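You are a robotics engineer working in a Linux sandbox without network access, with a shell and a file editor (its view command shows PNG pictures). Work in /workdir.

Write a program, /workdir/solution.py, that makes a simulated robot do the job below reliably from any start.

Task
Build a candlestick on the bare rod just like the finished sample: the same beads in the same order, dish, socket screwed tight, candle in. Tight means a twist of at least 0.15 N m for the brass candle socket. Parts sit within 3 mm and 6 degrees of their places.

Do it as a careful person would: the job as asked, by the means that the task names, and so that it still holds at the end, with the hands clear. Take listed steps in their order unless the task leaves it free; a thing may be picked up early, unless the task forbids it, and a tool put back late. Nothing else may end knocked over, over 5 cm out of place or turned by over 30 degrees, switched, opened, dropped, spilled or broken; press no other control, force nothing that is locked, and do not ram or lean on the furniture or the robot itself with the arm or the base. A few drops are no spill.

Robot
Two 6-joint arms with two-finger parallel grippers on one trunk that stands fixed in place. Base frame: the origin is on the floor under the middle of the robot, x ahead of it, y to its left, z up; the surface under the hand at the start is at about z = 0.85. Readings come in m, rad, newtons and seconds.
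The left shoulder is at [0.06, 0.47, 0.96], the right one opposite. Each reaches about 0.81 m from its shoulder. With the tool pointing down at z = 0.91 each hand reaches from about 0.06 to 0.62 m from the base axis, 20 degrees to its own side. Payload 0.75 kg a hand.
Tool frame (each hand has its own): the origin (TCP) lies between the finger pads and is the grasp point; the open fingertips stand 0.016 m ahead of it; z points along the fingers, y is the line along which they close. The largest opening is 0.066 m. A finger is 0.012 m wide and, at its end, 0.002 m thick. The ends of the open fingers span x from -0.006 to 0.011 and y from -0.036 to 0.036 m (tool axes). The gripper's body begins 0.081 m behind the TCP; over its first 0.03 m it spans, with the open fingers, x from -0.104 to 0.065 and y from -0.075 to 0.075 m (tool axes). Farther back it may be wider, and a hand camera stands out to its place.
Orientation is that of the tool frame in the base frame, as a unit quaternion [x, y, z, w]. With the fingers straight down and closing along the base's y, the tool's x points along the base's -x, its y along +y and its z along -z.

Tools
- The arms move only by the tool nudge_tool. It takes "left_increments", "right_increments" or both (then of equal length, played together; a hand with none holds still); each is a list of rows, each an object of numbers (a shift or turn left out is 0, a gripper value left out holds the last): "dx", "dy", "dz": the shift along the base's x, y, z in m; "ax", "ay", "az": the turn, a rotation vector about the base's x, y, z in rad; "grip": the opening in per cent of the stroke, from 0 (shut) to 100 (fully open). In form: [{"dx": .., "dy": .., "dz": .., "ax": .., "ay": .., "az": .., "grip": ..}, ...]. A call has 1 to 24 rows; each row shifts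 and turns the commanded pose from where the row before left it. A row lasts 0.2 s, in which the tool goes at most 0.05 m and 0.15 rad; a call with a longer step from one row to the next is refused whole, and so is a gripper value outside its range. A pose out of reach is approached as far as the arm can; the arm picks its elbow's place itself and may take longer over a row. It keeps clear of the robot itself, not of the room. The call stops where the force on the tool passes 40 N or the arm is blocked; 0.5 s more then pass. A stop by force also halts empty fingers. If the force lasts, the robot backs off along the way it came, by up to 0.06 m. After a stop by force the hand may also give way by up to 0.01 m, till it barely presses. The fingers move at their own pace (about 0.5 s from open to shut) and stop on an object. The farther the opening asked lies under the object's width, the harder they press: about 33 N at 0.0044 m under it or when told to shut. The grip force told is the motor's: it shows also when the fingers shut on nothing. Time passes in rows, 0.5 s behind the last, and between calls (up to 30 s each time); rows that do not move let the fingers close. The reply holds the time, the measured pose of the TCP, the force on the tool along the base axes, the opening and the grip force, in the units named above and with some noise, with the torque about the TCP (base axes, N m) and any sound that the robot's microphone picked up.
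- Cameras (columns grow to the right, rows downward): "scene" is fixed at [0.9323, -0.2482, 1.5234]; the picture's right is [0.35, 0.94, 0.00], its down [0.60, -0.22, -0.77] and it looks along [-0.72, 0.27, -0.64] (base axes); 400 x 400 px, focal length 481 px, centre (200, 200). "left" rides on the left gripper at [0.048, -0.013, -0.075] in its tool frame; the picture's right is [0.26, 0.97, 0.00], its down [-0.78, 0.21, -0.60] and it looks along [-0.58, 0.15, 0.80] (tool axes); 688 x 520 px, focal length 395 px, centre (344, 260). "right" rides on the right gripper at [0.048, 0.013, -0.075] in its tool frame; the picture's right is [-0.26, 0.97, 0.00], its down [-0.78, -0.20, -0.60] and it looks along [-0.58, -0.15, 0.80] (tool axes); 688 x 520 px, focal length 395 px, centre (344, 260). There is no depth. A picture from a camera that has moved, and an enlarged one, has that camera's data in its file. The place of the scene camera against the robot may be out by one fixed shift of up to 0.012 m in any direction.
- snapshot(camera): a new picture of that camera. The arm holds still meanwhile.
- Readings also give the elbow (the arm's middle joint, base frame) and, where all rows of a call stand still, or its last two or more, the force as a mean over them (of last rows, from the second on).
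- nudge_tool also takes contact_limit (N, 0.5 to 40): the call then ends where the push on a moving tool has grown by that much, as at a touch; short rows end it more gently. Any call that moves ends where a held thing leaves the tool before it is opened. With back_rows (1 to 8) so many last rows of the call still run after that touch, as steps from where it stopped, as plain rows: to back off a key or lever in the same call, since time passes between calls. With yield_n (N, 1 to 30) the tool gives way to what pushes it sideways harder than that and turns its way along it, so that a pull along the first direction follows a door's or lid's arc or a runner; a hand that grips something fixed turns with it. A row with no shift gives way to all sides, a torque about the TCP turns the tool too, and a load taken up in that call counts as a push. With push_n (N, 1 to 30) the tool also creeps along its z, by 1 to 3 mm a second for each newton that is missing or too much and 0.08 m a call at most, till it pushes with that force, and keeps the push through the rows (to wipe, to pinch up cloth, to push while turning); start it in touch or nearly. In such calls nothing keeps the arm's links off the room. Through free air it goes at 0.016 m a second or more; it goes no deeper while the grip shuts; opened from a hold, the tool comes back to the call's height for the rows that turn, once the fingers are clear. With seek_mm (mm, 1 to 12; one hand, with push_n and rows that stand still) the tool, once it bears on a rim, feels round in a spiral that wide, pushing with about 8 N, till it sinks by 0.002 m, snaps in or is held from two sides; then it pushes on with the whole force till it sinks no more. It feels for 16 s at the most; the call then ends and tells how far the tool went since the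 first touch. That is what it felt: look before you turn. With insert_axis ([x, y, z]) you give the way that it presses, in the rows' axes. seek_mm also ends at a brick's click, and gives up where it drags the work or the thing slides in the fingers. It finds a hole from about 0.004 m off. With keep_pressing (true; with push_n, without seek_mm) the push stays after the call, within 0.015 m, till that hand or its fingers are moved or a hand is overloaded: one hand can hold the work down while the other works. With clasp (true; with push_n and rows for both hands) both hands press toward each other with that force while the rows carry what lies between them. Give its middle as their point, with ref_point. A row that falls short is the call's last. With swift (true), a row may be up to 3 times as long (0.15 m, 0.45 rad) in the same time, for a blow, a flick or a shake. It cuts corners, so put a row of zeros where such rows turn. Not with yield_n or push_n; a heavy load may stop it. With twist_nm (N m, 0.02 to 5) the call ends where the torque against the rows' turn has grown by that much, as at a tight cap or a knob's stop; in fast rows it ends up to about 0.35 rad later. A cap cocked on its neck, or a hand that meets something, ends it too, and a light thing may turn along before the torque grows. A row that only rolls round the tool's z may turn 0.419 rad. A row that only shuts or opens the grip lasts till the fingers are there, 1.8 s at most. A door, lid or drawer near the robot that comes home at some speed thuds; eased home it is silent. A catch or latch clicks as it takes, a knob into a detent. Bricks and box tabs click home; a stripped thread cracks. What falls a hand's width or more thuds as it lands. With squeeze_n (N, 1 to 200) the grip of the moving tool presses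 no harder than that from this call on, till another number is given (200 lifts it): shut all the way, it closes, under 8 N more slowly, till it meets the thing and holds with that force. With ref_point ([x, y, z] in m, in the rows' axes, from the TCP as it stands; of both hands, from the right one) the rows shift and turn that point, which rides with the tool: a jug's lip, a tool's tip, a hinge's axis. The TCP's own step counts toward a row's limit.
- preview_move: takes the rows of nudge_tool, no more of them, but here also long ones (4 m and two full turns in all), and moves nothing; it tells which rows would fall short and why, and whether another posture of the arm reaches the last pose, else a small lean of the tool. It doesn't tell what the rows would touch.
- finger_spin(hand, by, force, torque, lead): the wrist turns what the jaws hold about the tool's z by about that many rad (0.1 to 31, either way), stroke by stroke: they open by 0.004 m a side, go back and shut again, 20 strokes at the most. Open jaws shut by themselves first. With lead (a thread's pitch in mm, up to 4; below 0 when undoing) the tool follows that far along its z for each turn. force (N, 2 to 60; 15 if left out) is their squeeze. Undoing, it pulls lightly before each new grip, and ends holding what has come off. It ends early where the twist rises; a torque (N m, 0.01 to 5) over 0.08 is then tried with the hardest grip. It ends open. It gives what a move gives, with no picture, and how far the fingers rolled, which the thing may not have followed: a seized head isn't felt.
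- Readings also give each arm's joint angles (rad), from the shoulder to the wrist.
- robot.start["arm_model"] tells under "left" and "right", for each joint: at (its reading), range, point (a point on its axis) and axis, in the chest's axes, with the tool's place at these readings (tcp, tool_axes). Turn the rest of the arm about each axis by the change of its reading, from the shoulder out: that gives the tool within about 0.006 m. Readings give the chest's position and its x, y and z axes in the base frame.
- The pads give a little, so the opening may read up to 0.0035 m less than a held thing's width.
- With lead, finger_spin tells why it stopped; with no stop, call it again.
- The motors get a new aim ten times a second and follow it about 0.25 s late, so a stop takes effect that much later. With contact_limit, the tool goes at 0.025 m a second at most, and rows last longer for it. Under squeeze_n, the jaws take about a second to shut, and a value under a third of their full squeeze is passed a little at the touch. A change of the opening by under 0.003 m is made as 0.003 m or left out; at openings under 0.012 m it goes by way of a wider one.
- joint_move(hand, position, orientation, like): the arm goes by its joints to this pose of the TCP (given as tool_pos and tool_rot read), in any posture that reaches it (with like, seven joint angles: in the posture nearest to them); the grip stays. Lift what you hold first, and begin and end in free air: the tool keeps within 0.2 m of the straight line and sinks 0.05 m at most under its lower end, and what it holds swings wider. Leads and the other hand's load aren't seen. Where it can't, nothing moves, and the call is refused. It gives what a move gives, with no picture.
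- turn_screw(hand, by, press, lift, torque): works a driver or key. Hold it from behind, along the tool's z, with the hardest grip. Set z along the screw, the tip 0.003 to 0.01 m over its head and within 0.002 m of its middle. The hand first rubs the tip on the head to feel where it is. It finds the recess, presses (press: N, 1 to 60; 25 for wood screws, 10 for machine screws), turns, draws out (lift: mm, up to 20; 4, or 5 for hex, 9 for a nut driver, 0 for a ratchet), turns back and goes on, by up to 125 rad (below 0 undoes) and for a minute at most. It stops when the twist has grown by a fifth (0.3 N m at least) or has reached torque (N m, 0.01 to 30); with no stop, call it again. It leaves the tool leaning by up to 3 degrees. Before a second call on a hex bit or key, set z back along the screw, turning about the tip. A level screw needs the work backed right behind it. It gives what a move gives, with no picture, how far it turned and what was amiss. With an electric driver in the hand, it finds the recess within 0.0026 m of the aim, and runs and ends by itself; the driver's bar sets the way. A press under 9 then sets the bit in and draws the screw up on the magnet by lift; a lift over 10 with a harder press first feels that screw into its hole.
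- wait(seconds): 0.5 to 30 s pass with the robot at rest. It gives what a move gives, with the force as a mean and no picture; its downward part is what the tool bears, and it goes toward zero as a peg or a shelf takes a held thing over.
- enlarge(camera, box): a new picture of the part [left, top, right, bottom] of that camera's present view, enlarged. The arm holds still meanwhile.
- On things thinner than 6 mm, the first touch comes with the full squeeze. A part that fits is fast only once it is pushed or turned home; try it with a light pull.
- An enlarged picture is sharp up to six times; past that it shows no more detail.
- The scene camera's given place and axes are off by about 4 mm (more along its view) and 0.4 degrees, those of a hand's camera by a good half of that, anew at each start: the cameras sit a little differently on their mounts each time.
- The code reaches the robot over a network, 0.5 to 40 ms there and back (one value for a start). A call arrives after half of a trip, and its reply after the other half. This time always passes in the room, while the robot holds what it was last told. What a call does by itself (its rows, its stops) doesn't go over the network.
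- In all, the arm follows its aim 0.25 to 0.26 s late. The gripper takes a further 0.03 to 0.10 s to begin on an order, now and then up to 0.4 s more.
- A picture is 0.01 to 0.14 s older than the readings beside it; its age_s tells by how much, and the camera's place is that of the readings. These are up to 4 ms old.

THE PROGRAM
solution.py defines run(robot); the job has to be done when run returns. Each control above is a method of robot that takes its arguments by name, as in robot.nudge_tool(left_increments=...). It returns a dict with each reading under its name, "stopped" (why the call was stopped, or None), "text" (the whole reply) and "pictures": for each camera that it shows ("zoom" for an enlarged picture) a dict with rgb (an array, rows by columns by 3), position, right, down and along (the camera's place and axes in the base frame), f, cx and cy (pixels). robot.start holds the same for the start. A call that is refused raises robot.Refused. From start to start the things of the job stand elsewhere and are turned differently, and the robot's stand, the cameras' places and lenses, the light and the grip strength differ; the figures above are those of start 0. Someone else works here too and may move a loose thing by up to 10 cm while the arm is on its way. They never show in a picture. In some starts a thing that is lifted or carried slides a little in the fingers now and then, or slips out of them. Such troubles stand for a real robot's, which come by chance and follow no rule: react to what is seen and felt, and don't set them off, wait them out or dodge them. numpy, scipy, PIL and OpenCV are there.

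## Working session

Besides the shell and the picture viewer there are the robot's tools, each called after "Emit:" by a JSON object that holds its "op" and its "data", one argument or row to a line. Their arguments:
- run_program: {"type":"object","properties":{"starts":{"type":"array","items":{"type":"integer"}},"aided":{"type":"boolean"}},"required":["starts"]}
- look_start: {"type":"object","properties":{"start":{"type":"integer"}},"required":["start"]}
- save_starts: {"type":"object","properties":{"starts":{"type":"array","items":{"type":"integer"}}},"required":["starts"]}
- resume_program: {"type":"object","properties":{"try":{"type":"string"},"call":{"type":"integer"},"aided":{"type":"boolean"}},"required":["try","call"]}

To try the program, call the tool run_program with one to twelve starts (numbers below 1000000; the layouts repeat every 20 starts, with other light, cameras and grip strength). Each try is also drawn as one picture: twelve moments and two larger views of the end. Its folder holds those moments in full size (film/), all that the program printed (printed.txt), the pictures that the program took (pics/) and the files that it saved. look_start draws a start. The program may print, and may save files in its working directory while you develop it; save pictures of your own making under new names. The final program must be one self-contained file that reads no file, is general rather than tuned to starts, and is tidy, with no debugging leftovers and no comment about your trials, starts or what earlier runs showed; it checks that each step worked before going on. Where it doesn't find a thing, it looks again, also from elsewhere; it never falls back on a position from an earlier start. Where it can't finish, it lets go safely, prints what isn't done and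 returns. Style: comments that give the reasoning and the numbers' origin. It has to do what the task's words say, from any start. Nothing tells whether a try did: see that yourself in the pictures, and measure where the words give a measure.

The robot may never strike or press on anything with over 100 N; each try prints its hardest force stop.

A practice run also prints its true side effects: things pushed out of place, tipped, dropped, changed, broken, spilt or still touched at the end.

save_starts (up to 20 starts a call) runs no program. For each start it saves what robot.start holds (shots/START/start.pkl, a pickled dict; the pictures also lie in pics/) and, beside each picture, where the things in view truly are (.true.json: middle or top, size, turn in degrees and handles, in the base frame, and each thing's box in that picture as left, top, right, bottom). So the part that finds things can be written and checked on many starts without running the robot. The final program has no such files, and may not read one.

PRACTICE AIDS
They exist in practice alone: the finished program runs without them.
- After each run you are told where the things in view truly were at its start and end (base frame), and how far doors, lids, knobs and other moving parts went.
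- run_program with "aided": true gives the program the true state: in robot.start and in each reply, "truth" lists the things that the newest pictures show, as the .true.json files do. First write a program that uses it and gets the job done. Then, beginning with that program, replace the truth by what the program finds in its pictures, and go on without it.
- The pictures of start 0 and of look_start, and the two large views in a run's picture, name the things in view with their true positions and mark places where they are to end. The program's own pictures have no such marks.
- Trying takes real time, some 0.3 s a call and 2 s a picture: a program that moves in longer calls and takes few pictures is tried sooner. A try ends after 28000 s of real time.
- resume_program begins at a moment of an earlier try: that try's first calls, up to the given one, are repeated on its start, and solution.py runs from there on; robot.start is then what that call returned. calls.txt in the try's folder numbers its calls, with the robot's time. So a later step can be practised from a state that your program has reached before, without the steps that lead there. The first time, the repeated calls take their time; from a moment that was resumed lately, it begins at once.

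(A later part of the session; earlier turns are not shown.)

```bash
cd /workdir; cat src/p1_parts.py src/p3_arm.py
```

```text
import itertools

import cv2
import numpy as np
from scipy.optimize import least_squares
from scipy.spatial.transform import Rotation

MM = 0.001
UP = np.array([0.0, 0.0, 1.0])
TABLE = 0.85                    # the surface's height, from the robot's description
HANDS = ("left", "right")


class Setback(Exception):
    """A step didn't work out; it is to be tried anew after a fresh look."""


class GiveUp(Exception):
    """The job can't be finished."""


# ----------------------------------------------------------------------------------------
# The parts: all are solids of revolution. Sizes in mm, measured in close-up pictures.
# ----------------------------------------------------------------------------------------

class Shape:
    """A convex solid of revolution whose origin is the middle of its axis."""

    def __init__(self, profile, rings=(), grip=None):
        profile = np.array(profile, float) * MM
        self.height = profile[:, 1].max()
        self.radius = profile[:, 0].max()
        self.profile = profile - [0, self.height / 2]
        # Sharp circles inside the outline: (radius, height, face they lie on, is a hole).
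        self.rings = [(r * MM, z * MM - self.height / 2, face, hole) for r, z, face, hole in rings]
        # Height over its bottom at which the fingers take it.
        self.grip = self.height / 2 if grip is None else grip * MM


def rounded(radius, height, bulge, reach=90.0):
    """Profile whose side is an elliptic arc that stands out by `bulge`."""
    a = np.radians(np.linspace(-reach, reach, 17))
    return np.c_[radius - bulge * (1 - np.cos(a)), height / 2 * (1 + np.sin(a) / np.sin(a[-1]))]


def bead(profile, grip=None):
    top = max(z for _, z in profile)
    return Shape(profile, [(3.6, top, 1, True), (3.6, 0, -1, True)], grip)


BALL = bead(rounded(15.5, 26, 14.7, 60.4))
RING = bead(rounded(24.45, 15, 6.9, 85))
SHAPES = {
    "teal": bead([(24.2, 0), (24.95, 0.7), (24.95, 8.9), (12.9, 20)], grip=4.5),
    "yellow": BALL, "green": BALL, "blue": BALL,
    "purple": RING, "red": RING,
    "pink": bead([(15.9, 0), (16.9, 1), (16.9, 20), (15.9, 21)]),
    "black": bead([(22.3, 0), (23.4, 1.1), (23.4, 10.9), (22.3, 12)]),
    "orange": bead([(11.9, 0), (22, 5.9), (22, 14.1), (11.9, 20)]),
    "dish": Shape([(27.4, 0), (27.85, 0.5), (27.85, 8.2)], [(3.5, 3, 1, False), (24.3, 8.2, 1, False)]),
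    "socket": Shape([(9, 0), (13.8, 5.5), (13.9, 29.7), (13.6, 30)], [(10.9, 29.2, 1, True)], grip=18),
    "candle": Shape([(8.2, 0), (10.45, 2.3), (10.45, 68), (7.8, 76.3), (2.5, 80)], grip=40),
    "foot": Shape([(51.5, 0), (51.9, 2), (51.9, 14.9), (50.5, 17), (30, 22), (10, 24)]),
    "cup": Shape([(26, 0), (38.5, 83)]),
    "block": Shape([(30, 0), (30, 24)]),
}
BEADS = ("teal", "green", "blue", "purple", "red", "pink", "orange", "yellow", "black")
GREY = ("black", "foot")

# Colour of each kind once the table is balanced to white: ranges of hue (degrees),
# saturation and brightness, as they appear in sun and shade.
COLOURS = {
    "teal": ((160, 190), (0.22, 1), (0.12, 2)),
    "yellow": ((37, 56), (0.42, 1), (0.45, 2)),
    "green": ((90, 135), (0.2, 1), (0.12, 2)),
    "blue": ((212, 238), (0.28, 1), (0.15, 2)),
    "purple": ((248, 285), (0.18, 1), (0.15, 2)),
    "red": ((-6, 8), (0.35, 1), (0.25, 2)),
    "pink": ((-38, -11), (0.18, 1), (0.3, 2)),
    "orange": ((10, 23.5), (0.45, 1), (0.45, 2)),
    "black": (None, (0, 0.14), (0.1, 0.52)),
    "dish": ((185, 250), (0.04, 0.2), (0.2, 0.9)),
    "foot": (None, (0, 0.28), (0.2, 0.85)),
    "socket": ((30, 50), (0.55, 1), (0.12, 2)),
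    "rod": ((30, 52), (0.45, 1), (0.15, 2)),
    "candle": ((33, 62), (0.09, 0.33), (0.45, 2)),
    "cup": ((22, 34), (0.3, 0.8), (0.15, 0.95)),
    "block": ((28, 38), (0.33, 0.55), (0.35, 1.0)),
}


def grid(xs, ys, zs):
    return np.array(list(itertools.product(xs, ys, zs)), float)


def unit(v):
    v = np.asarray(v, float)
    return v / np.maximum(np.linalg.norm(v, axis=-1, keepdims=True), 1e-12)


def turn(rotvec):
    return Rotation.from_rotvec(rotvec).as_matrix()


def rotvec(R):
    return Rotation.from_matrix(R).as_rotvec()


def across(axis):
    """Two unit vectors at right angles to the axis and to each other."""
    e = unit(np.cross(axis, [1, 0, 0] if abs(axis[0]) < 0.9 else [0, 1, 0]))
    return e, np.cross(axis, e)


def angle(a, b):
    return float(np.arccos(np.clip(unit(a) @ unit(b), -1, 1)))


def flat(v):
    """Length of a vector's horizontal part."""
    return float(np.hypot(v[0], v[1]))


# ----------------------------------------------------------------------------------------
# The arms: geometry, the errors of their readings, and moving against joint friction.
# ----------------------------------------------------------------------------------------

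TIP = 0.016                     # the fingertips stand this far ahead of the TCP
OPEN = 0.066
ROW = ("dx", "dy", "dz", "ax", "ay", "az")
JOINTS = [0, 1, 3, 4, 5, 6]     # of the seven readings, the third is a dummy
CAMERA_PLACE = {"left": np.array([0.0477, -0.0125, -0.0749]), "right": np.array([0.0477, 0.0125, -0.0749])}
# Half the width of each joint's dead band (rad), measured by moving it to and fro.
DEAD_BAND = np.array([2.5, 18, 8, 3, 4, 3]) * 0.001
# How far each joint rests below its command (rad per N m of the arm's own weight), and how
# stiffly it follows it (N m per rad); both from commands set against readings.
SAG = np.array([0, 3.3, 1.3, 8, 5, 0]) * 0.001
STIFFNESS = np.array([43, 105, 144, 10, 37, 10])


def about(axis, a):
    """Rotation matrices about y (1) or z (2), for an array of angles."""
    i, j = (axis + 1) % 3, (axis + 2) % 3
    R = np.zeros(np.shape(a) + (3, 3))
    R[..., axis, axis] = 1
    R[..., i, i] = R[..., j, j] = np.cos(a)
    R[..., j, i] = np.sin(a)
    R[..., i, j] = -np.sin(a)
    return R


def tool_axes(yaw, tilt):
    """Fingers down and closing level, then tipped by `tilt` toward the heading `yaw`."""
    return about(2, yaw) @ about(1, np.pi - np.asarray(tilt))


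def wrap(a):
    return (a + np.pi) % (2 * np.pi) - np.pi


def picture_axes(picture):
    return Rotation.from_matrix(np.c_[picture["right"], picture["down"], picture["along"]]).as_matrix()


def finger_bodies(width):
    """Each finger as two convex bodies (tool frame): from its tip to its knee, and on to its root."""
    bodies = []
    for side in (-1, 1):
        tip = [(x, y, TIP) for x in (-0.001, 0.0093) for y in (0, 0.002)]
        knee = [(x, y, -0.040) for x in (-0.022, 0.027) for y in (0.002, 0.025)]
        root = [(x, y, z) for x, z in ((-0.027, -0.055), (0.036, -0.046), (0.036, -0.060), (-0.02, -0.081), (0.02, -0.081))
                for y in (0.002, 0.028)]
        for body in (tip + knee, knee + root):
            bodies.append((np.array(body) + [0, width / 2, 0]) * [1, side, 1])
    return bodies


class Arm:
    """One arm. Its joint angles q are: heading, upper arm's lean, elbow, roll, pitch, roll.

    "Read" poses are those that the motors tell; p and R are the true ones, in the frame in
    which the table is level at TABLE.
    """

    # How large the errors tend to be: joint offsets (6, rad), give under weight (4, rad per
    # N m), the camera's turn (3, rad), the shoulder's shift (3, m), the camera's shift (3, m).
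    SPREAD = 0.001 * np.array([20, 8, 12, 40, 20, 40, 0.3, 1.5, 2, 5, 4, 4, 2, 3, 3, 2, 2, 2, 2])

    def __init__(self, robot, name):
        self.robot, self.name = robot, name
        start, model = robot.start, robot.start["arm_model"][name]
        chest = np.array(start["chest position"])
        points = np.array(model["point"])[JOINTS] + chest
        tcp = np.array(model["tcp"]) + chest
        self.shoulder = points[1]
        self.links = np.linalg.norm([points[2] - points[1], points[4] - points[2], tcp - points[4]], axis=1)
        q = self.joints_for(tcp, np.array(model["tool_axes"]).T)[0]
        self.signs = np.sign(np.sum(self.jacobian(q)[3:].T * np.array(model["axis"])[JOINTS], axis=1))
        self.zero = q - self.signs * np.array(model["at"])[JOINTS]
        self.limits = np.sort(self.zero[:, None] + self.signs[:, None] * np.array(model["range"])[JOINTS])

        picture = start["pictures"][name]
        R = Rotation.from_quat(start[name + "_tool_rot"]).as_matrix()
        self.white = white_of(picture["rgb"])
        self.camera_axes = R.T @ picture_axes(picture)
        # The TCP's reading and the camera's place differ by a fixed bias of a millimetre or so.
        self.bias = start[name + "_tool_pos"] - (picture["position"] - R @ CAMERA_PLACE[name])
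        self.errors, self.calibrated = np.zeros(len(self.SPREAD)), False
        self.lead = np.zeros(6)         # where each joint's command lies in its dead band
        self.readings = 1
        self.load = None                # the Thing in the fingers, in the tool's frame
        self.push = 0.0                 # the force with which it is to press down
        self.note(start)
        # The commanded pose can't be read. It follows the rows exactly, and where it began
        # is averaged from the places at which the joints come to rest.
        self.command, self.rests = self.pose_for(self.q + self.strain(self.q)), 1
        self.open_view = self.view_of(picture)

    # --- geometry

    def chain(self, q):
        """Elbow, wrist, TCP, and the frames after the forearm, its roll, and at the tool."""
        q = np.asarray(q)
        heading = about(2, q[..., 0])
        elbow = self.shoulder + self.links[0] * (heading @ about(1, q[..., 1]))[..., 2]
        forearm = heading @ about(1, q[..., 1] + q[..., 2])
        wrist = elbow + self.links[1] * forearm[..., 2]
        rolled = forearm @ about(2, q[..., 3])
        R = rolled @ about(1, q[..., 4]) @ about(2, q[..., 5])
        return elbow, wrist, wrist + self.links[2] * R[..., 2], forearm, rolled, R

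    def pose_for(self, q):
        chain = self.chain(q)
        return chain[2], chain[5]

    def jacobian(self, q):
        elbow, wrist, p, forearm, rolled, R = self.chain(q)
        axes = np.array([UP, forearm[:, 1], forearm[:, 1], forearm[:, 2], rolled[:, 1], R[:, 2]])
        return np.vstack([np.cross(axes, p - [self.shoulder, self.shoulder, elbow, wrist, wrist, wrist]).T, axes.T])

    def joints_for(self, p, R):
        """Joint angles (elbow up) for a pose, and the length by which the arm could still stretch."""
        a, b, c = self.links
        d = p - c * R[..., 2] - self.shoulder
        far = np.linalg.norm(d, axis=-1)
        heading = np.arctan2(d[..., 1], d[..., 0])
        bend = np.arccos(np.clip((far ** 2 - a * a - b * b) / (2 * a * b), -1, 1))
        lean = np.arccos(d[..., 2] / far) - np.arctan2(b * np.sin(bend), a + b * np.cos(bend))
        W = np.swapaxes(about(2, heading) @ about(1, lean + bend), -1, -2) @ R
        return np.stack([heading, lean, bend, np.arctan2(W[..., 1, 2], W[..., 0, 2]),
                         np.arccos(np.clip(W[..., 2, 2], -1, 1)),
                         np.arctan2(W[..., 2, 1], -W[..., 2, 0])], axis=-1), a + b - far

    def weight(self, q):
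        """The torque of the arm's own weight about each joint."""
        elbow, wrist, _, forearm, rolled, R = self.chain(q)
        # The links as point masses (kg), as usual for an arm of this size.
        upper = (0.8, 0.3 * self.shoulder + 0.7 * elbow)
        lower = (0.7, (elbow + wrist) / 2)
        hand = (0.9, wrist + 0.08 * R[..., 2] - 0.015 * R[..., 0])
        torques = [sum(np.sum(np.cross(at - pivot, -9.81 * mass * UP) * axis, -1) for mass, at in masses)
                   for pivot, axis, masses in ((self.shoulder, forearm[..., 1], (upper, lower, hand)),
                                               (elbow, forearm[..., 1], (lower, hand)),
                                               (wrist, forearm[..., 2], (hand,)),
                                               (wrist, rolled[..., 1], (hand,)))]
        return np.stack([0 * torques[0], *torques, 0 * torques[0]], -1)

    def joint_errors(self, q, errors):
        """True minus read joint angles: a fixed offset, and a give in step with the weight's torque."""
        return errors[:6] + self.weight(q) * np.r_[0, errors[6:10], 0]

    def strain(self, q):
        """How far the commands have to lie off these joint angles to bear the arm and to push."""
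        return -SAG * self.weight(q) - self.push * self.jacobian(q)[2] / STIFFNESS

    def true_pose(self, p, R, errors=None):
        """Where the tool truly is when it is read at p, R."""
        errors = self.errors if errors is None else errors
        q = self.joints_for(p, R)[0]
        (p0, R0), (p1, R1) = self.pose_for(q), self.pose_for(q + self.joint_errors(q, errors))
        return p + p1 - p0 + errors[13:16], R1 @ np.swapaxes(R0, -1, -2) @ R

    def read_joints(self, p, R):
        """The joint readings at which the tool is truly at p, R."""
        true = self.joints_for(p - self.errors[13:16], R)[0]
        return true - self.joint_errors(true - self.joint_errors(true, self.errors), self.errors)

    def camera_pose(self, p, R, errors=None):
        """The camera's true place and axes when the tool is read at p, R."""
        errors = self.errors if errors is None else errors
        p, R = self.true_pose(p, R, errors)
        return p + R @ (CAMERA_PLACE[self.name] + errors[16:]), R @ turn(errors[10:13]) @ self.camera_axes

    # --- readings and pictures

    def note(self, reply):
        n = self.name
        self.q = self.zero + self.signs * np.array(reply[n + "_joint angles"])[JOINTS]
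        self.width = reply[n + "_gripper_width"]
        self.force = np.array(reply.get(n + "_mean force", reply[n + "_ft_force"]))  #DEV
        self.twist = reply[n + "_wrist_torque"][2]      # what resists a clockwise turn
        # The joints tell the tool's orientation with less noise than its own reading has,
        # once their zeros have been averaged from many readings.
        p = reply[n + "_tool_pos"] - self.bias
        self.readings += 1
        drift = wrap(self.joints_for(p, Rotation.from_quat(reply[n + "_tool_rot"]).as_matrix())[0] - self.q)
        self.zero += drift / min(self.readings, 30)
        self.set_read(p, self.pose_for(self.q + drift / min(self.readings, 30))[1])
        return reply

    def set_read(self, p, R):
        self.read = p, R
        self.p, self.R = self.true_pose(p, R)

    def pose(self):
        """The tool's present place, yaw and tilt."""
        yaw = np.arctan2(-self.R[0, 1], self.R[1, 1])
        return np.r_[self.p, yaw, np.arctan2(self.R[:2, 2] @ [np.cos(yaw), np.sin(yaw)], -self.R[2, 2])]

    def heading(self, places):
        """The direction in which these places lie from the shoulder."""
        return np.arctan2(places[..., 1] - self.shoulder[1], places[..., 0] - self.shoulder[0])

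    def view_of(self, picture):
        R = picture_axes(picture) @ self.camera_axes.T
        self.set_read(picture["position"] - R @ CAMERA_PLACE[self.name], R)
        view = View(picture, self, self.read)
        for body in finger_bodies(self.width):
            view.block(self.p + body @ self.R.T, view.f * 0.009)
        view.keep()
        return view

    def look(self):
        return self.view_of(self.robot.snapshot(camera=self.name)["pictures"][self.name])

    def would_see(self, poses, points):
        """From each pose, which points the camera would see past the open fingers, and how far off."""
        R = tool_axes(poses[:, 3], poses[:, 4])
        local = (points - poses[:, None, :3]) @ R - CAMERA_PLACE[self.name]
        local = local @ self.camera_axes
        pixels = self.open_view.centre + self.open_view.f * local[..., :2] / np.maximum(local[..., 2:], 0.001)
        # 25 px from the fingers and the picture's edge leave room for a part and for errors.
        free = cv2.erode(self.open_view.kept, np.ones((51, 51)), borderValue=0)
        return pick(free, np.clip(pixels, -9, 9000)) > 0.5, np.linalg.norm(local, axis=2)

    def bodies(self):
        """The arm as convex bodies, for what it hides from the other cameras."""
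        boxes = [grid((-0.036, 0.036), (-0.075, 0.075), (-0.081, -0.12)),
                 grid((-0.104, 0.065), (-0.03, 0.03), (-0.07, -0.15))]
        elbow, wrist = self.chain(self.q)[:2]
        cube = grid(*[(-0.035, 0.035)] * 3)
        links = [np.vstack([a + cube, b + cube]) for a, b in ((elbow, wrist), (wrist, (wrist + self.p) / 2))]
        return [self.p + body @ self.R.T for body in finger_bodies(self.width) + boxes] + links

    # --- moving

    def send(self, rows, **options):
        reply = self.note(self.robot.nudge_tool(**{self.name + "_increments": rows}, **options))
        if reply["stopped"]:            # the robot then takes the measured pose as its command
            self.command, self.rests, self.push, self.lead = self.read, 2, 0.0, np.zeros(6)
            raise Setback(reply["stopped"])
        for row in rows:
            step = np.array([row.get(key, 0) for key in ROW])
            self.command = self.command[0] + step[:3], turn(step[3:]) @ self.command[1]

    def steer(self, changes):
        """Takes the joints' commands through these changes from where they are, a row or more each."""
        p, R = self.pose_for(self.joints_for(*self.command)[0] + np.vstack([np.zeros(6), changes]))
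        rows = []
        for shift, twist in zip(np.diff(p, axis=0), rotvec(R[1:] @ np.swapaxes(R[:-1], 1, 2))):
            n = int(max(np.linalg.norm(shift) / 0.048, np.linalg.norm(twist) / 0.145)) + 1
            rows += [dict(zip(ROW, (np.r_[shift, twist] / n).tolist()))] * n
        for i in range(0, len(rows), 24):
            self.send(rows[i:i + 24])

    def press(self, force):
        """Changes the force with which the tool presses on what it rests on.

        The shoulder does the pushing, once its command has crossed its dead band.
        """
        before, self.push = self.strain(self.q) + self.lead, force
        self.lead[1] = DEAD_BAND[1]
        self.steer(np.arange(1, 5)[:, None] / 4 * (self.strain(self.q) + self.lead - before))

    def rest(self, seconds=0.5):
        self.note(self.robot.wait(seconds=seconds))

    def grip(self, width, **options):
        self.send([{"grip": float(np.clip(100 * width / OPEN, 0, 100))}], **options)

    def follow(self, changes, least):
        """Takes the joints through these changes from their present angles, one row each.

        A joint stays put till its command has crossed its dead band, so the command leads
        by that much, wherever the joint is to go farther than `least`.
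        """
        start = self.q.copy()
        lead, turning_point, commands = self.lead.copy(), np.zeros(6), [self.lead.copy()]
        for change, ahead in zip(changes, np.vstack([changes[1:], changes[-1:]])):
            way = np.sign(ahead - turning_point) * (np.abs(ahead - turning_point) > least)
            lead = np.where(way != 0, way * DEAD_BAND, lead)
            turning_point = np.where(way != 0, ahead, turning_point)
            commands.append(change + lead)
        strains = [self.strain(start + change) - self.strain(start) for change in changes]
        self.steer(np.array(commands[1:]) - commands[0] + strains)
        if self.push:                   # the joints then go as the thing in the fingers lets them
            self.lead = lead
            return
        # A joint that slid has its command at the band's edge; one that didn't is short of it.
        moved = self.q - start
        slid = (np.abs(changes).max(axis=0) > 0.03) | (moved * lead > 0.002 * DEAD_BAND)
        short = np.clip(commands[-1] - moved, -0.9 * DEAD_BAND, 0.9 * DEAD_BAND)
        self.lead = np.where(slid, np.sign(lead) * DEAD_BAND, short)
        if slid[1] and slid[2] and np.abs(changes[-1, :5]).max() > 0.1:
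            self.rests += 1
            (p, R), (p1, R1) = self.command, self.pose_for(self.joints_for(*self.read)[0] + self.lead + self.strain(self.q))
            self.command = p + (p1 - p) / min(self.rests, 15), turn(rotvec(R1 @ R.T) / min(self.rests, 15)) @ R

    def through(self, p, R):
        """Takes the tool through these true poses; a joint isn't troubled for under 0.0015 rad."""
        changes = wrap(self.read_joints(p, R) - self.joints_for(*self.read)[0])
        self.follow(changes * (np.abs(changes).max(axis=0) > 0.0015), 0.0015)

    def straight(self, p, R=None, step=0.02):
        """Moves the tool on a straight line, in rows of about `step`."""
        twist = np.zeros(3) if R is None else rotvec(R @ self.R.T)
        n = int(max(np.linalg.norm(p - self.p) / step, np.linalg.norm(twist) / (5 * step))) + 1
        s = np.arange(1, n + 1)[:, None] / n
        self.through(self.p + s * (p - self.p), turn(s * twist) @ self.R)

    def adjust(self, shift, twist, upright, shoulder=True):
        """A small move, by those joints that make it most surely.

        Taking up a dead band jolts the tool by about a fifth of the band, and a joint's travel
        is good to a sixth, so it can be better to leave a joint alone. `upright` weighs an
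        error in height against one to the side; 0.02 rad weigh as much as 1 mm.
        """
        weights = np.array([1, 1, upright, 0.05, 0.05, 0.02])
        J, wanted = self.jacobian(self.q) * weights[:, None], np.r_[shift, twist] * weights
        options_by_cost = []
        for free in itertools.product((0, 1), {0, shoulder}, *[(0, 1)] * 4):
            K = J * free
            change = np.linalg.solve(K.T @ K + np.diag(np.sum(J ** 2, axis=0)) / 400, K.T @ wanted)
            doubt = free * (np.abs(np.sign(change) * DEAD_BAND - self.lead) / 10 + np.abs(change) / 6 + 0.0003)
            options_by_cost.append((np.sum((J @ change - wanted) ** 2) + np.sum((J * doubt) ** 2), change))
        change = min(options_by_cost, key=lambda option: option[0])[1]
        self.glide(change, np.linalg.norm(shift))

    def glide(self, change, length):
        """Changes the joint angles evenly, at 15 mm a second."""
        n = int(length / 0.003) + 2
        self.follow(np.arange(1, n + 1)[:, None] / n * change, 0.0002)

    def sink(self, distance):
        """Lowers the tool by the shoulder alone. At the rod's height that is nearly straight down."""
        self.glide(-distance / self.jacobian(self.q)[2, 1] * np.eye(6)[1], abs(distance))

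    def line_up(self, p, R, near=0.0008, tries=6):
        """Brings the tool to where the shoulder alone will take it down through p."""
        for attempt in range(tries + 1):
            arc = self.jacobian(self.q)[:3, 1]
            shift = p - self.p - (p - self.p)[2] * arc / arc[2]
            if flat(shift) < near or attempt == tries:
                return flat(shift)
            self.adjust(shift, rotvec(R @ self.R.T), upright=0.25, shoulder=False)

    def settle(self, p, R, near=0.001, height=0.002, level=0.015, tries=5):
        """Corrects what a move has left over, till the tool is this near its aim."""
        for _ in range(tries):
            shift, twist = p - self.p, rotvec(R @ self.R.T)
            if flat(shift) < near and abs(shift[2]) < height and flat(twist) < level:
                break
            self.adjust(shift, twist, upright=near / height)


def box_around(picture, t, R, points):
    """The box of a camera's view, in its own proportions, that holds these points."""
    size = np.array(picture["rgb"].shape[1::-1], float)
    local = (np.reshape(points, (-1, 3)) - t) @ R
    u = [picture["cx"], picture["cy"]] + picture["f"] * local[:, :2] / np.maximum(local[:, 2:], 0.01)
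    half = size / 2 * np.clip((np.ptp(u, axis=0) / size).max(), 1 / 6, 1)      # sharp up to six times
    middle = np.clip((u.min(0) + u.max(0)) / 2, half, size - half)
    return np.r_[middle - half, middle + half].round(1).tolist()
```

```bash
cd /workdir; sed -n 255,285p src/p6_job.py; cat src/p5_room.py
```

```text
        fits = self.room.observe(arm.look(), LOOSE)
        log("pick", kind, arm.name, "yaw %.2f tilt %.2f" % (yaw, tilt), thing.centre * 1e3, kind in fits and (fits[kind].centre - thing.centre) * 1e3, len(fits), "miss", np.median(MISS[arm.name]).round(2))  #DEV
        if kind not in fits or self.room.things[kind] is not thing:
            if kind not in fits:
                del self.room.things[kind]
            raise Setback("it isn't where it was")
        if not self.room.check():
            raise Setback("things have been moved")
        arm.grip(jaw_width(shape))
        goal = holding(shape, thing.centre, yaw, tilt)
        for back, near in ((0.03, 0.002), (0.006, 0.0015), (0, 0.001)):
            self.reach_to(arm, moved(goal, back=back), near)
        arm.grip(0, squeeze_n=15)
        arm.rest()
        log("   width %.1f" % (arm.width * 1e3), "of %.1f" % (shape.radius * 2e3), (arm.p - goal[:3]) * 1e3)  #DEV
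        if not holds(arm, shape):
            raise Setback("the fingers missed it")
        centre = arm.R.T @ (thing.centre - arm.p)
        arm.load = Thing(kind, centre * [1, 0, 1], arm.R.T @ UP)
        del self.room.things[kind]
        arm.straight(arm.p + 0.04 * UP, step=0.01)

    def set_down(self, arm, place, tilt):
        shape = place.shape
        merit, yaw = self.at_table(arm, place, tilt)
        self.go(arm, moved(holding(shape, place.centre, yaw, tilt), up=0.04))
        self.see_load(arm)
        for gap in (0.015, 0.004):
            self.carry(arm, place.centre + gap * UP, near=0.002)
        arm.sink(arm.p[2] - self.carrying(arm, place.centre)[0][2] + 0.001)
        self.room.things[place.kind] = Thing(place.kind, np.r_[(arm.p + arm.R @ arm.load.centre)[:2], place.centre[2]])
# ----------------------------------------------------------------------------------------
# The room: what stands where, and the calibration of arms and cameras against it.
# ----------------------------------------------------------------------------------------

FOOT_TOP = TABLE + SHAPES["foot"].height
ROD_TOP = TABLE + 0.1778
ROD_RADIUS = 0.003
STACK_TOP = TABLE + 0.164       # the beads fill the rod up to here; the rest is for dish and socket
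SAMPLE_TOP = TABLE + 0.262
# The socket drops 4 mm on to the rod before its thread takes; six turns of 1 mm seat it.
SOCKET_LOOSE, SOCKET_HOME = ROD_TOP - 0.004, ROD_TOP - 0.010
CANDLE_DEPTH = 0.018            # the sample's candle stands this deep in its socket
LOOSE = BEADS + ("candle", "socket", "dish")


class Overview:
    """The fixed camera."""

    # Its errors as described: the shift against the robot (m), and the turn (rad).
    SPREAD = np.array([0.008] * 3 + [0.006] * 3)

    def __init__(self, robot):
        self.robot, self.picture = robot, robot.start["pictures"]["scene"]
        self.white = white_of(self.picture["rgb"])
        self.read = np.array(self.picture["position"]), picture_axes(self.picture)
        self.errors, self.calibrated = np.zeros(6), False

    def camera_pose(self, t, R, errors=None):
        errors = self.errors if errors is None else errors
        return t + errors[:3], turn(errors[3:]) @ R

    def look(self):
        return View(self.robot.snapshot(camera="scene")["pictures"]["scene"], self, self.read)

    def look_at(self, points):
        box = box_around(self.picture, *self.camera_pose(*self.read), points)
        return View(self.robot.enlarge(camera="scene", box=box)["pictures"]["zoom"], self, self.read)


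class Thing:
    """Something that rests on the table, as last seen."""

    def __init__(self, kind, centre, axis=UP):
        self.kind, self.shape, self.centre, self.axis = kind, SHAPES[kind], np.array(centre), axis
        # Before it is measured: it rests on the table, but the candle may stand in its block.
        self.guess = np.r_[centre[:2], TABLE + self.shape.height / 2]
        self.doubt = [0.1, 0.1, 0.005 if kind == "candle" else 0.0001]

    def upright(self):
        return self.axis[2] > 0.98

    def points(self):
        return circles(self.shape.profile, self.centre, self.axis, 16).reshape(-1, 3)

    def cylinder(self):
        points = self.points()
        radius = np.linalg.norm(points[:, :2] - self.centre[:2], axis=1).max()
        return (*self.centre[:2], radius, points[:, 2].max())


def column(x, y, radius, top, bottom=TABLE):
    """The corners of an upright cylinder."""
    return circles([(radius, bottom), (radius, top)], np.array([x, y, 0]), UP, 16).reshape(-1, 3)


def in_work_area(centres):
    """Where a hand could get at a thing."""
    x, y = centres[..., 0], centres[..., 1]
    return (x > 0.15) & (x < 0.72) & (np.abs(y) < 0.62)


def near(centre, radius):
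    return lambda centres: np.linalg.norm(centres[..., :2] - centre[:2], axis=-1) < radius


def search(view, kind, allowed, count=3, axis=UP, height=None):
    """Fits of a part at the likeliest places, each with a merit from 0 to 1, the best first.

    With a calibrated camera the part has to rest on the table, which tests its size.
    """
    fits = []
    for centre, _ in candidates(view, kind, allowed, count, axis, height):
        if view.camera.calibrated:
            fit = fit_part(view, kind, centre, axis, (0.02, 0.02, 0.005 if kind == "candle" else 0.0015), 0.004, 0.003)
        else:
            fit = fit_part(view, kind, centre, axis, 0.02, 0.04, 0.006)
        inside, outside, _ = np.ravel(match(view, kind, fit.centre[None], fit.axis))
        fit.merit = fit.support * min(1, fit.seen / 0.5) * np.clip(1.5 * inside - 0.6 * outside * (kind not in GREY), 0, 1)
        # Its direction is known far better than its distance, which the table's height gives.
        if not (view.camera.calibrated and kind == "candle"):
            fit.centre = view.t + (fit.centre - view.t) * (centre[2] - view.t[2]) / (fit.centre[2] - view.t[2])
        fits.append(fit)
    return sorted(fits, key=lambda fit: -fit.merit)


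def along_axis(view, image, places, heights, sideways):
    """An image's values over places on the table, this far to the side of their axes (places x heights)."""
    places = np.atleast_2d(places) * [1, 1, 0]
    side = np.cross(UP, unit((view.t - places) * [1, 1, 0]))
    return pick(image, view.project((places + sideways * side)[:, None] + np.asarray(heights)[:, None] * UP))


def rod_likeness(view, places, heights, beside):
    """How much each place looks like having a thin brass rod over it."""
    left, middle, right = (np.mean([along_axis(view, view.like("rod"), places, heights, d + e) for e in (-0.001, 0, 0.001)], axis=0)
                           for d in (-beside, 0, beside))
    return np.clip(middle - np.maximum(left, right), 0, 1).mean(axis=1)


def fit_rod(view, xy, bottom):
    """Fits the rod's bare part, from a height up; the fit's centre is the tip."""
    length = (ROD_TOP - bottom) / MM
    shape = Shape([(3, 0), (3, length - 1.2), (1.9, length)])
    tip = np.r_[xy[:2], ROD_TOP]
    shifts = np.arange(-0.008, 0.008, 0.0003)
    places = tip + shifts[:, None] * unit(np.cross(UP, tip - view.t))
    likeness = rod_likeness(view, places, np.linspace(bottom, ROD_TOP, 20), 0.0045)
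    tip = places[np.argmax(np.convolve(likeness, np.ones(7), "same") * np.exp(-(shifts / 0.012) ** 2) - np.abs(shifts))]

    def edges_at(centre, axis, reach):
        points, normals, sorts = model_edges(view, shape, centre - shape.height / 2 * axis, axis, inner=False)
        real = (centre - points) @ axis < shape.height - 0.0005     # its lower end is no edge
        return points[real], normals[real], sorts[real]

    return fit_edges(view, "rod", edges_at, tip, UP, [0.0015] * 3 + [0.006] * 3, 0.0022 * view.f / view.depth(tip))


def likely_feet(view, level, allowed):
    """Places where a grey disc lies under beads that reach up to `level`, and a bare rod above."""
    places = grid(np.arange(0.15, 0.72, 0.004), np.arange(-0.62, 0.62, 0.004), [(TABLE + FOOT_TOP) / 2])
    places = places[allowed(places)]
    heights = np.linspace(FOOT_TOP + 0.005, ROD_TOP - 0.02, 14)
    beaded, bare = heights[heights < level], heights[heights > level + 0.01]
    coloured = np.max([view.like(kind) for kind in BEADS if kind != "black"], axis=0)
    scores = np.zeros(len(places))
    for i in np.array_split(np.arange(len(places)), 4):
        if len(beaded):
            scores[i] += np.mean([along_axis(view, coloured, places[i], beaded, d) for d in (-0.012, 0, 0.012)], axis=0).sum(axis=1)
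        if len(bare):
            scores[i] += rod_likeness(view, places[i], bare, 0.009) * len(bare)
    best = np.argsort(-scores)[:1500]
    inside, _, contrast = match(view, "foot", places[best], blur=3)
    return peaks(places[best], scores[best] / len(heights) * inside * contrast, 0.03, 0.03, 3)


def read_beads(view, foot):
    """The beads on a candlestick from the bottom up, or None where they don't add up.

    Each colour is sought along the axis as the camera sees it. There is one loose bead of
    each colour, so the colours that show most clearly are taken till the rod is full.
    """
    slope = (view.t[2] - TABLE - 0.1) / flat(view.t - foot)
    # Seen from above, a bead's front covers the axis lower down than the bead sits.
    heights = np.arange(FOOT_TOP - 0.012 * slope, STACK_TOP - 0.028 * slope, 0.0005)
    found = []
    for kind in BEADS:
        like = np.mean([along_axis(view, view.like(kind), foot, heights, d)[0] for d in (-0.008, -0.004, 0.004, 0.008)], axis=0)
        like = np.convolve(like, np.ones(13) / 13, "same")          # over 6 mm, half the thinnest bead
        found.append((like.max(), heights[like > 0.9 * like.max()].mean() if like.max() else 0, kind))
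    order, level = [], FOOT_TOP
    for clearness, height, kind in sorted(found, reverse=True):
        if clearness > 0.2 and level < STACK_TOP - 0.004:
            order.append((height, kind))
            level += SHAPES[kind].height
    return [kind for _, kind in sorted(order)] if abs(level - STACK_TOP) < 0.004 else None


class Sighting:
    """The direction in which a camera saw a thing's middle."""

    def __init__(self, view, thing, fit):
        self.camera, self.read, self.thing = view.camera, view.read, thing
        local = (fit.centre - view.t) @ view.R
        self.bearing = local[:2] / local[2]
        # An outline gives its middle to a third of a pixel, and its model is good to 0.15 mm.
        self.doubt = np.hypot(0.3 / view.f, 0.00015 / local[2]) / (fit.support * fit.seen)


def calibrate(cameras, sightings):
    """Finds the errors of arms and cameras, and the things' places, that suit all sightings.

    Gauss-Newton steps, in which sightings that miss count ever less: they are mistakes, or
    the thing has been moved.
    """
    things = list(dict.fromkeys(s.thing for s in sightings))
    first = np.cumsum([0] + [len(camera.errors) for camera in cameras])
    spread = np.concatenate([camera.SPREAD for camera in cameras] + [thing.doubt for thing in things])
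    for width in (100, 25, 8, 3, 2, 2):
        known = np.concatenate([camera.errors for camera in cameras] + [thing.centre - thing.guess for thing in things])
        normal, pull = np.diag(spread ** -2.0), -known / spread ** 2
        for camera, column in zip(cameras, first):
            own = [s for s in sightings if s.camera is camera]
            if not own:
                continue
            read = [np.array(part) for part in zip(*(s.read for s in own))]
            centres, bearings, doubts = (np.array(part) for part in zip(*((s.thing.centre, s.bearing, [s.doubt]) for s in own)))

            def misses(change, shift):
                t, R = camera.camera_pose(*read, camera.errors + change)
                local = np.einsum("ni,nij->nj", centres + shift - t, R)
                return (local[:, :2] / local[:, 2:] - bearings) / doubts

            miss, slopes = misses(0, 0), np.zeros((len(own), 2, len(spread)))
            for i, change in enumerate(np.eye(len(camera.errors)) * 1e-5):
                slopes[:, :, column + i] = (misses(change, 0) - miss) / 1e-5
            places = first[-1] + 3 * np.array([things.index(s.thing) for s in own])
            for i, shift in enumerate(np.eye(3) * 1e-5):
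                slopes[np.arange(len(own)), :, places + i] = (misses(0, shift) - miss) / 1e-5
            weighted = slopes / (1 + np.sum(miss ** 2, axis=1) / width ** 2)[:, None, None]
            normal += weighted.reshape(-1, len(spread)).T @ slopes.reshape(-1, len(spread))
            pull -= weighted.reshape(-1, len(spread)).T @ miss.ravel()
            if width == 2: log_misses(camera, own, miss)  #DEV
        step = np.linalg.solve(normal, pull)
        for camera, change in zip(cameras, np.split(step, first[1:])):
            camera.errors = camera.errors + change
        for thing, shift in zip(things, step[first[-1]:].reshape(-1, 3)):
            thing.centre = thing.centre + shift


class Room:
    """What is known of the table, kept up to date from every picture."""

    def __init__(self, robot):
        self.arms = [Arm(robot, name) for name in HANDS]
        self.scene = Overview(robot)
        self.things = {}        # the loose parts on the table and the block, by kind
        self.cups = []
        self.foot = self.sample = None
        self.built = []         # the kinds on the rod, from the bottom up
        self.ground = None      # the outline of the places at which things were found
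        self.sightings = []

    # --- what stands in the way

    def level(self):
        """The height on which the next bead comes to rest."""
        return FOOT_TOP + sum(SHAPES[kind].height for kind in self.built if kind in BEADS)

    def seat(self, kind):
        """Where the middle of the next part comes to rest."""
        bottom = {"socket": SOCKET_LOOSE, "candle": self.top()[2] - CANDLE_DEPTH}.get(kind, self.level())
        return np.r_[self.foot.centre[:2], bottom + SHAPES[kind].height / 2]

    def top(self):
        """Where the next part goes on: the rod's tip, or the socket's mouth."""
        return np.r_[self.foot.centre[:2], SOCKET_HOME + SHAPES["socket"].height if "socket" in self.built else ROD_TOP]

    def fit_top(self, view, guess):
        if "socket" in self.built:
            half = SHAPES["socket"].height / 2 * UP
            fit = fit_part(view, "socket", guess - half, UP, (0.004, 0.004, 0.002), 0.006, 0.005)
            fit.centre = fit.centre + half
            return fit
        return fit_rod(view, guess, max(ROD_TOP - 0.04, self.level() + 0.005))

    def candlestick(self):
        """The work so far, as cylinders."""
        if self.foot is None:
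            return []
        x, y = self.foot.centre[:2]
        parts = [self.foot.cylinder(), (x, y, ROD_RADIUS, ROD_TOP), (x, y, 0.025, self.level())]
        tops = {"dish": self.level() + 0.009, "socket": ROD_TOP + 0.032, "candle": SAMPLE_TOP}
        return parts + [(x, y, SHAPES[kind].radius, top) for kind, top in tops.items() if kind in self.built]

    def the_sample(self):
        if self.sample is None:
            return []
        x, y = self.sample.centre[:2]
        return [self.sample.cylinder(), (x, y, 0.028, ROD_TOP), (x, y, 0.014, SAMPLE_TOP)]

    def obstacles(self, without=None):
        others = [thing.cylinder() for thing in [*self.things.values(), *self.cups] if thing is not without]
        return others + self.the_sample() + ([] if without is self.foot else self.candlestick())

    def hide_arms(self, view):
        for arm in self.arms:
            for body in arm.bodies():
                view.block(body, view.f * (0.0015 if arm.calibrated else 0.006))
        view.keep()
        return view

    def hide_known(self, view, kind, centre=None):
        """Leaves free only what can be this kind: what other things show is theirs.

        Where the part's place is known, things behind it can't hide it.
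        """
        view.clear()
        bodies = [thing.points() for thing in [*self.things.values(), *self.cups] if thing.kind != kind]
        bodies += [column(*cylinder) for cylinder in self.the_sample() + self.candlestick()]
        for body in bodies:
            if centre is None or flat(body.mean(axis=0) - view.t) < flat(centre - view.t):
                view.block(body)
        return view

    # --- finding things with the fixed camera

    def overview(self):
        return self.hide_arms(self.scene.look())

    def close_up(self, kind, centre, axis=UP):
        return self.hide_arms(self.scene.look_at(circles(SHAPES[kind].profile * 1.1 + [0.022, 0], centre, axis, 12)))

    def find_foot(self, view, level, other=None, area=in_work_area):
        """The foot whose beads reach up to `level`, leaving out the other foot, or None."""
        def allowed(places):
            return area(places) & (True if other is None else ~near(other.centre, 0.09)(places))

        view.clear()
        for centre, _ in likely_feet(view, level, allowed):
            close = self.close_up("foot", centre)
            close.block(column(*centre[:2], 0.02 if level > FOOT_TOP else ROD_RADIUS, ROD_TOP, FOOT_TOP))
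            fits = search(close, "foot", near(centre, 0.035), 2)
            if fits: log("  find foot", fits[0].centre * 1e3, "merit %.2f" % fits[0].merit)  #DEV
            if fits and fits[0].merit > 0.3:
                return Thing("foot", fits[0].centre)
        return None

    def find_part(self, view, kind):
        """Tries the likeliest places of the whole view in close-ups; tells whether it is found."""
        self.things.pop(kind, None)
        best = None
        for centre, _ in candidates(self.hide_known(view, kind), kind, in_work_area, 3):
            close = self.hide_known(self.close_up(kind, centre), kind, centre)
            for fit in search(close, kind, near(centre, 0.02), 1):
                log("  find", kind, fit.centre * 1e3, "merit %.2f" % fit.merit)  #DEV
                if fit.merit > (best[1].merit if best else 0.35):
                    best = close, fit
            if best and best[1].merit > 0.8:
                break
        if best:
            self.record(kind, *best)
        return bool(best)

    def find_cups(self, view):
        self.cups = []
        self.hide_known(view, "cup")
        for _ in range(6):
            for centre, score in candidates(view, "cup", lambda centres: centres[:, 0] > 0.3, 1):
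                if score > 0.3:
                    self.cups.append(Thing("cup", centre))
                    view.block(self.cups[-1].points(), 2)

    def record(self, kind, view, fit, same=0.003):
        """Notes a sighting; a thing that is farther than `same` from its place has been moved."""
        if kind not in self.things or flat(fit.centre - self.things[kind].centre) > same:
            self.things[kind] = Thing(kind, fit.centre)
        if kind in LOOSE and fit.support > 0.6 and fit.seen > 0.55:
            self.sightings.append(Sighting(view, self.things[kind], fit))

    def survey(self):
        """Finds everything, the things with the plainest colours first."""
        view = self.overview()
        self.sample = self.find_foot(view, STACK_TOP)
        self.foot = self.find_foot(view, FOOT_TOP, self.sample)
        self.find_cups(view)
        for kind in LOOSE:
            if kind not in self.things:
                self.find_part(view, kind)
        for centre, score in candidates(self.hide_known(view, "block"), "block", in_work_area, 1):
            self.things["block"] = Thing("block", centre)
        self.ground = cv2.convexHull(np.float32([thing.centre[:2] for thing in [*self.things.values(), self.foot, self.sample] if thing]))

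    def follow_foot(self, view, foot, level, other):
        """A candlestick's foot: the same, unless the view shows that it has been moved."""
        view.clear()
        view.block(column(*foot.centre[:2], 0.025, ROD_TOP, FOOT_TOP))
        fit = fit_part(view, "foot", foot.centre, UP, (0.004, 0.004, 0.001), 0.002, 0.006)
        if fit.support < 0.85 or flat(fit.centre - foot.centre) > 0.002: log("  stands seen %.2f sup %.2f" % (fit.seen, fit.support), (fit.centre - foot.centre) * 1e3)  #DEV
        if fit.seen < 0.3 or (fit.support > 0.75 and flat(fit.centre - foot.centre) < 0.003):
            return foot
        found = self.find_foot(view, level, other, near(foot.centre, 0.13))      # it goes 0.1 m at most
        return found if found and flat(found.centre - foot.centre) > 0.003 else foot

    def check(self):
        """Tells whether everything in view is still in its place, and finds what isn't."""
        view, before = self.overview(), (self.sample, self.foot)
        self.sample = self.follow_foot(view, self.sample, STACK_TOP, self.foot)
        self.foot = self.follow_foot(view, self.foot, self.level(), self.sample)
        unchanged = before == (self.sample, self.foot)
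        for kind, thing in list(self.things.items()):
            if kind in LOOSE:
                self.hide_known(view, kind, thing.centre)
                fit = fit_part(view, kind, thing.centre, thing.axis, 0.001, 0.002, 0.005)
                inside = match(view, kind, thing.centre[None], thing.axis)[0][0]
                if inside < 0.45: log("  check", kind, "seen %.2f sup %.2f inside %.2f" % (fit.seen, fit.support, inside), (fit.centre - thing.centre) * 1e3)  #DEV
                if fit.seen > 0.6 and inside < 0.35:
                    self.find_part(view, kind)
                    unchanged &= kind in self.things and flat(self.things[kind].centre - thing.centre) < 0.005
        return unchanged

    def shows_seated(self, view, kind):
        """Whether a view shows this part in its place on the candlestick; None where it can't tell."""
        fit = fit_part(view, kind, self.seat(kind), UP, 0.003, 0.02, 0.004)
        inside, miss = match(view, kind, fit.centre[None], fit.axis)[0][0], fit.centre - self.seat(kind)
        log("   seated sup %.2f seen %.2f inside %.2f" % (fit.support, fit.seen, inside), miss * 1e3, "lean %.3f" % angle(fit.axis, UP))  #DEV
        if fit.seen < 0.5:
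            return None
        return bool(fit.support > 0.5 and inside > 0.35 and abs(miss[2]) < 0.003 and flat(miss) < 0.005)

    # --- looking with the hands

    def observe(self, view, kinds):
        """Looks for known things in a hand's view, and improves the calibration by them.

        An arm that isn't calibrated yet may see them 60 mm off their places.
        """
        fits, rough = {}, not view.camera.calibrated
        for kind in kinds:
            thing = self.things.get(kind)
            if thing and thing.upright() and view.shows(thing.centre, -60 * rough):
                if not rough:
                    self.hide_known(view, kind, thing.centre)
                for fit in search(view, kind, near(thing.centre, 0.06 if rough else 0.015), 1):
                    if fit.merit > 0.55:
                        self.record(kind, view, fit, same=1 if rough else 0.005)
                        fits[kind] = fit
        calibrate([*self.arms, self.scene], self.sightings)
        for arm in self.arms:
            arm.set_read(*arm.read)
        return fits
```

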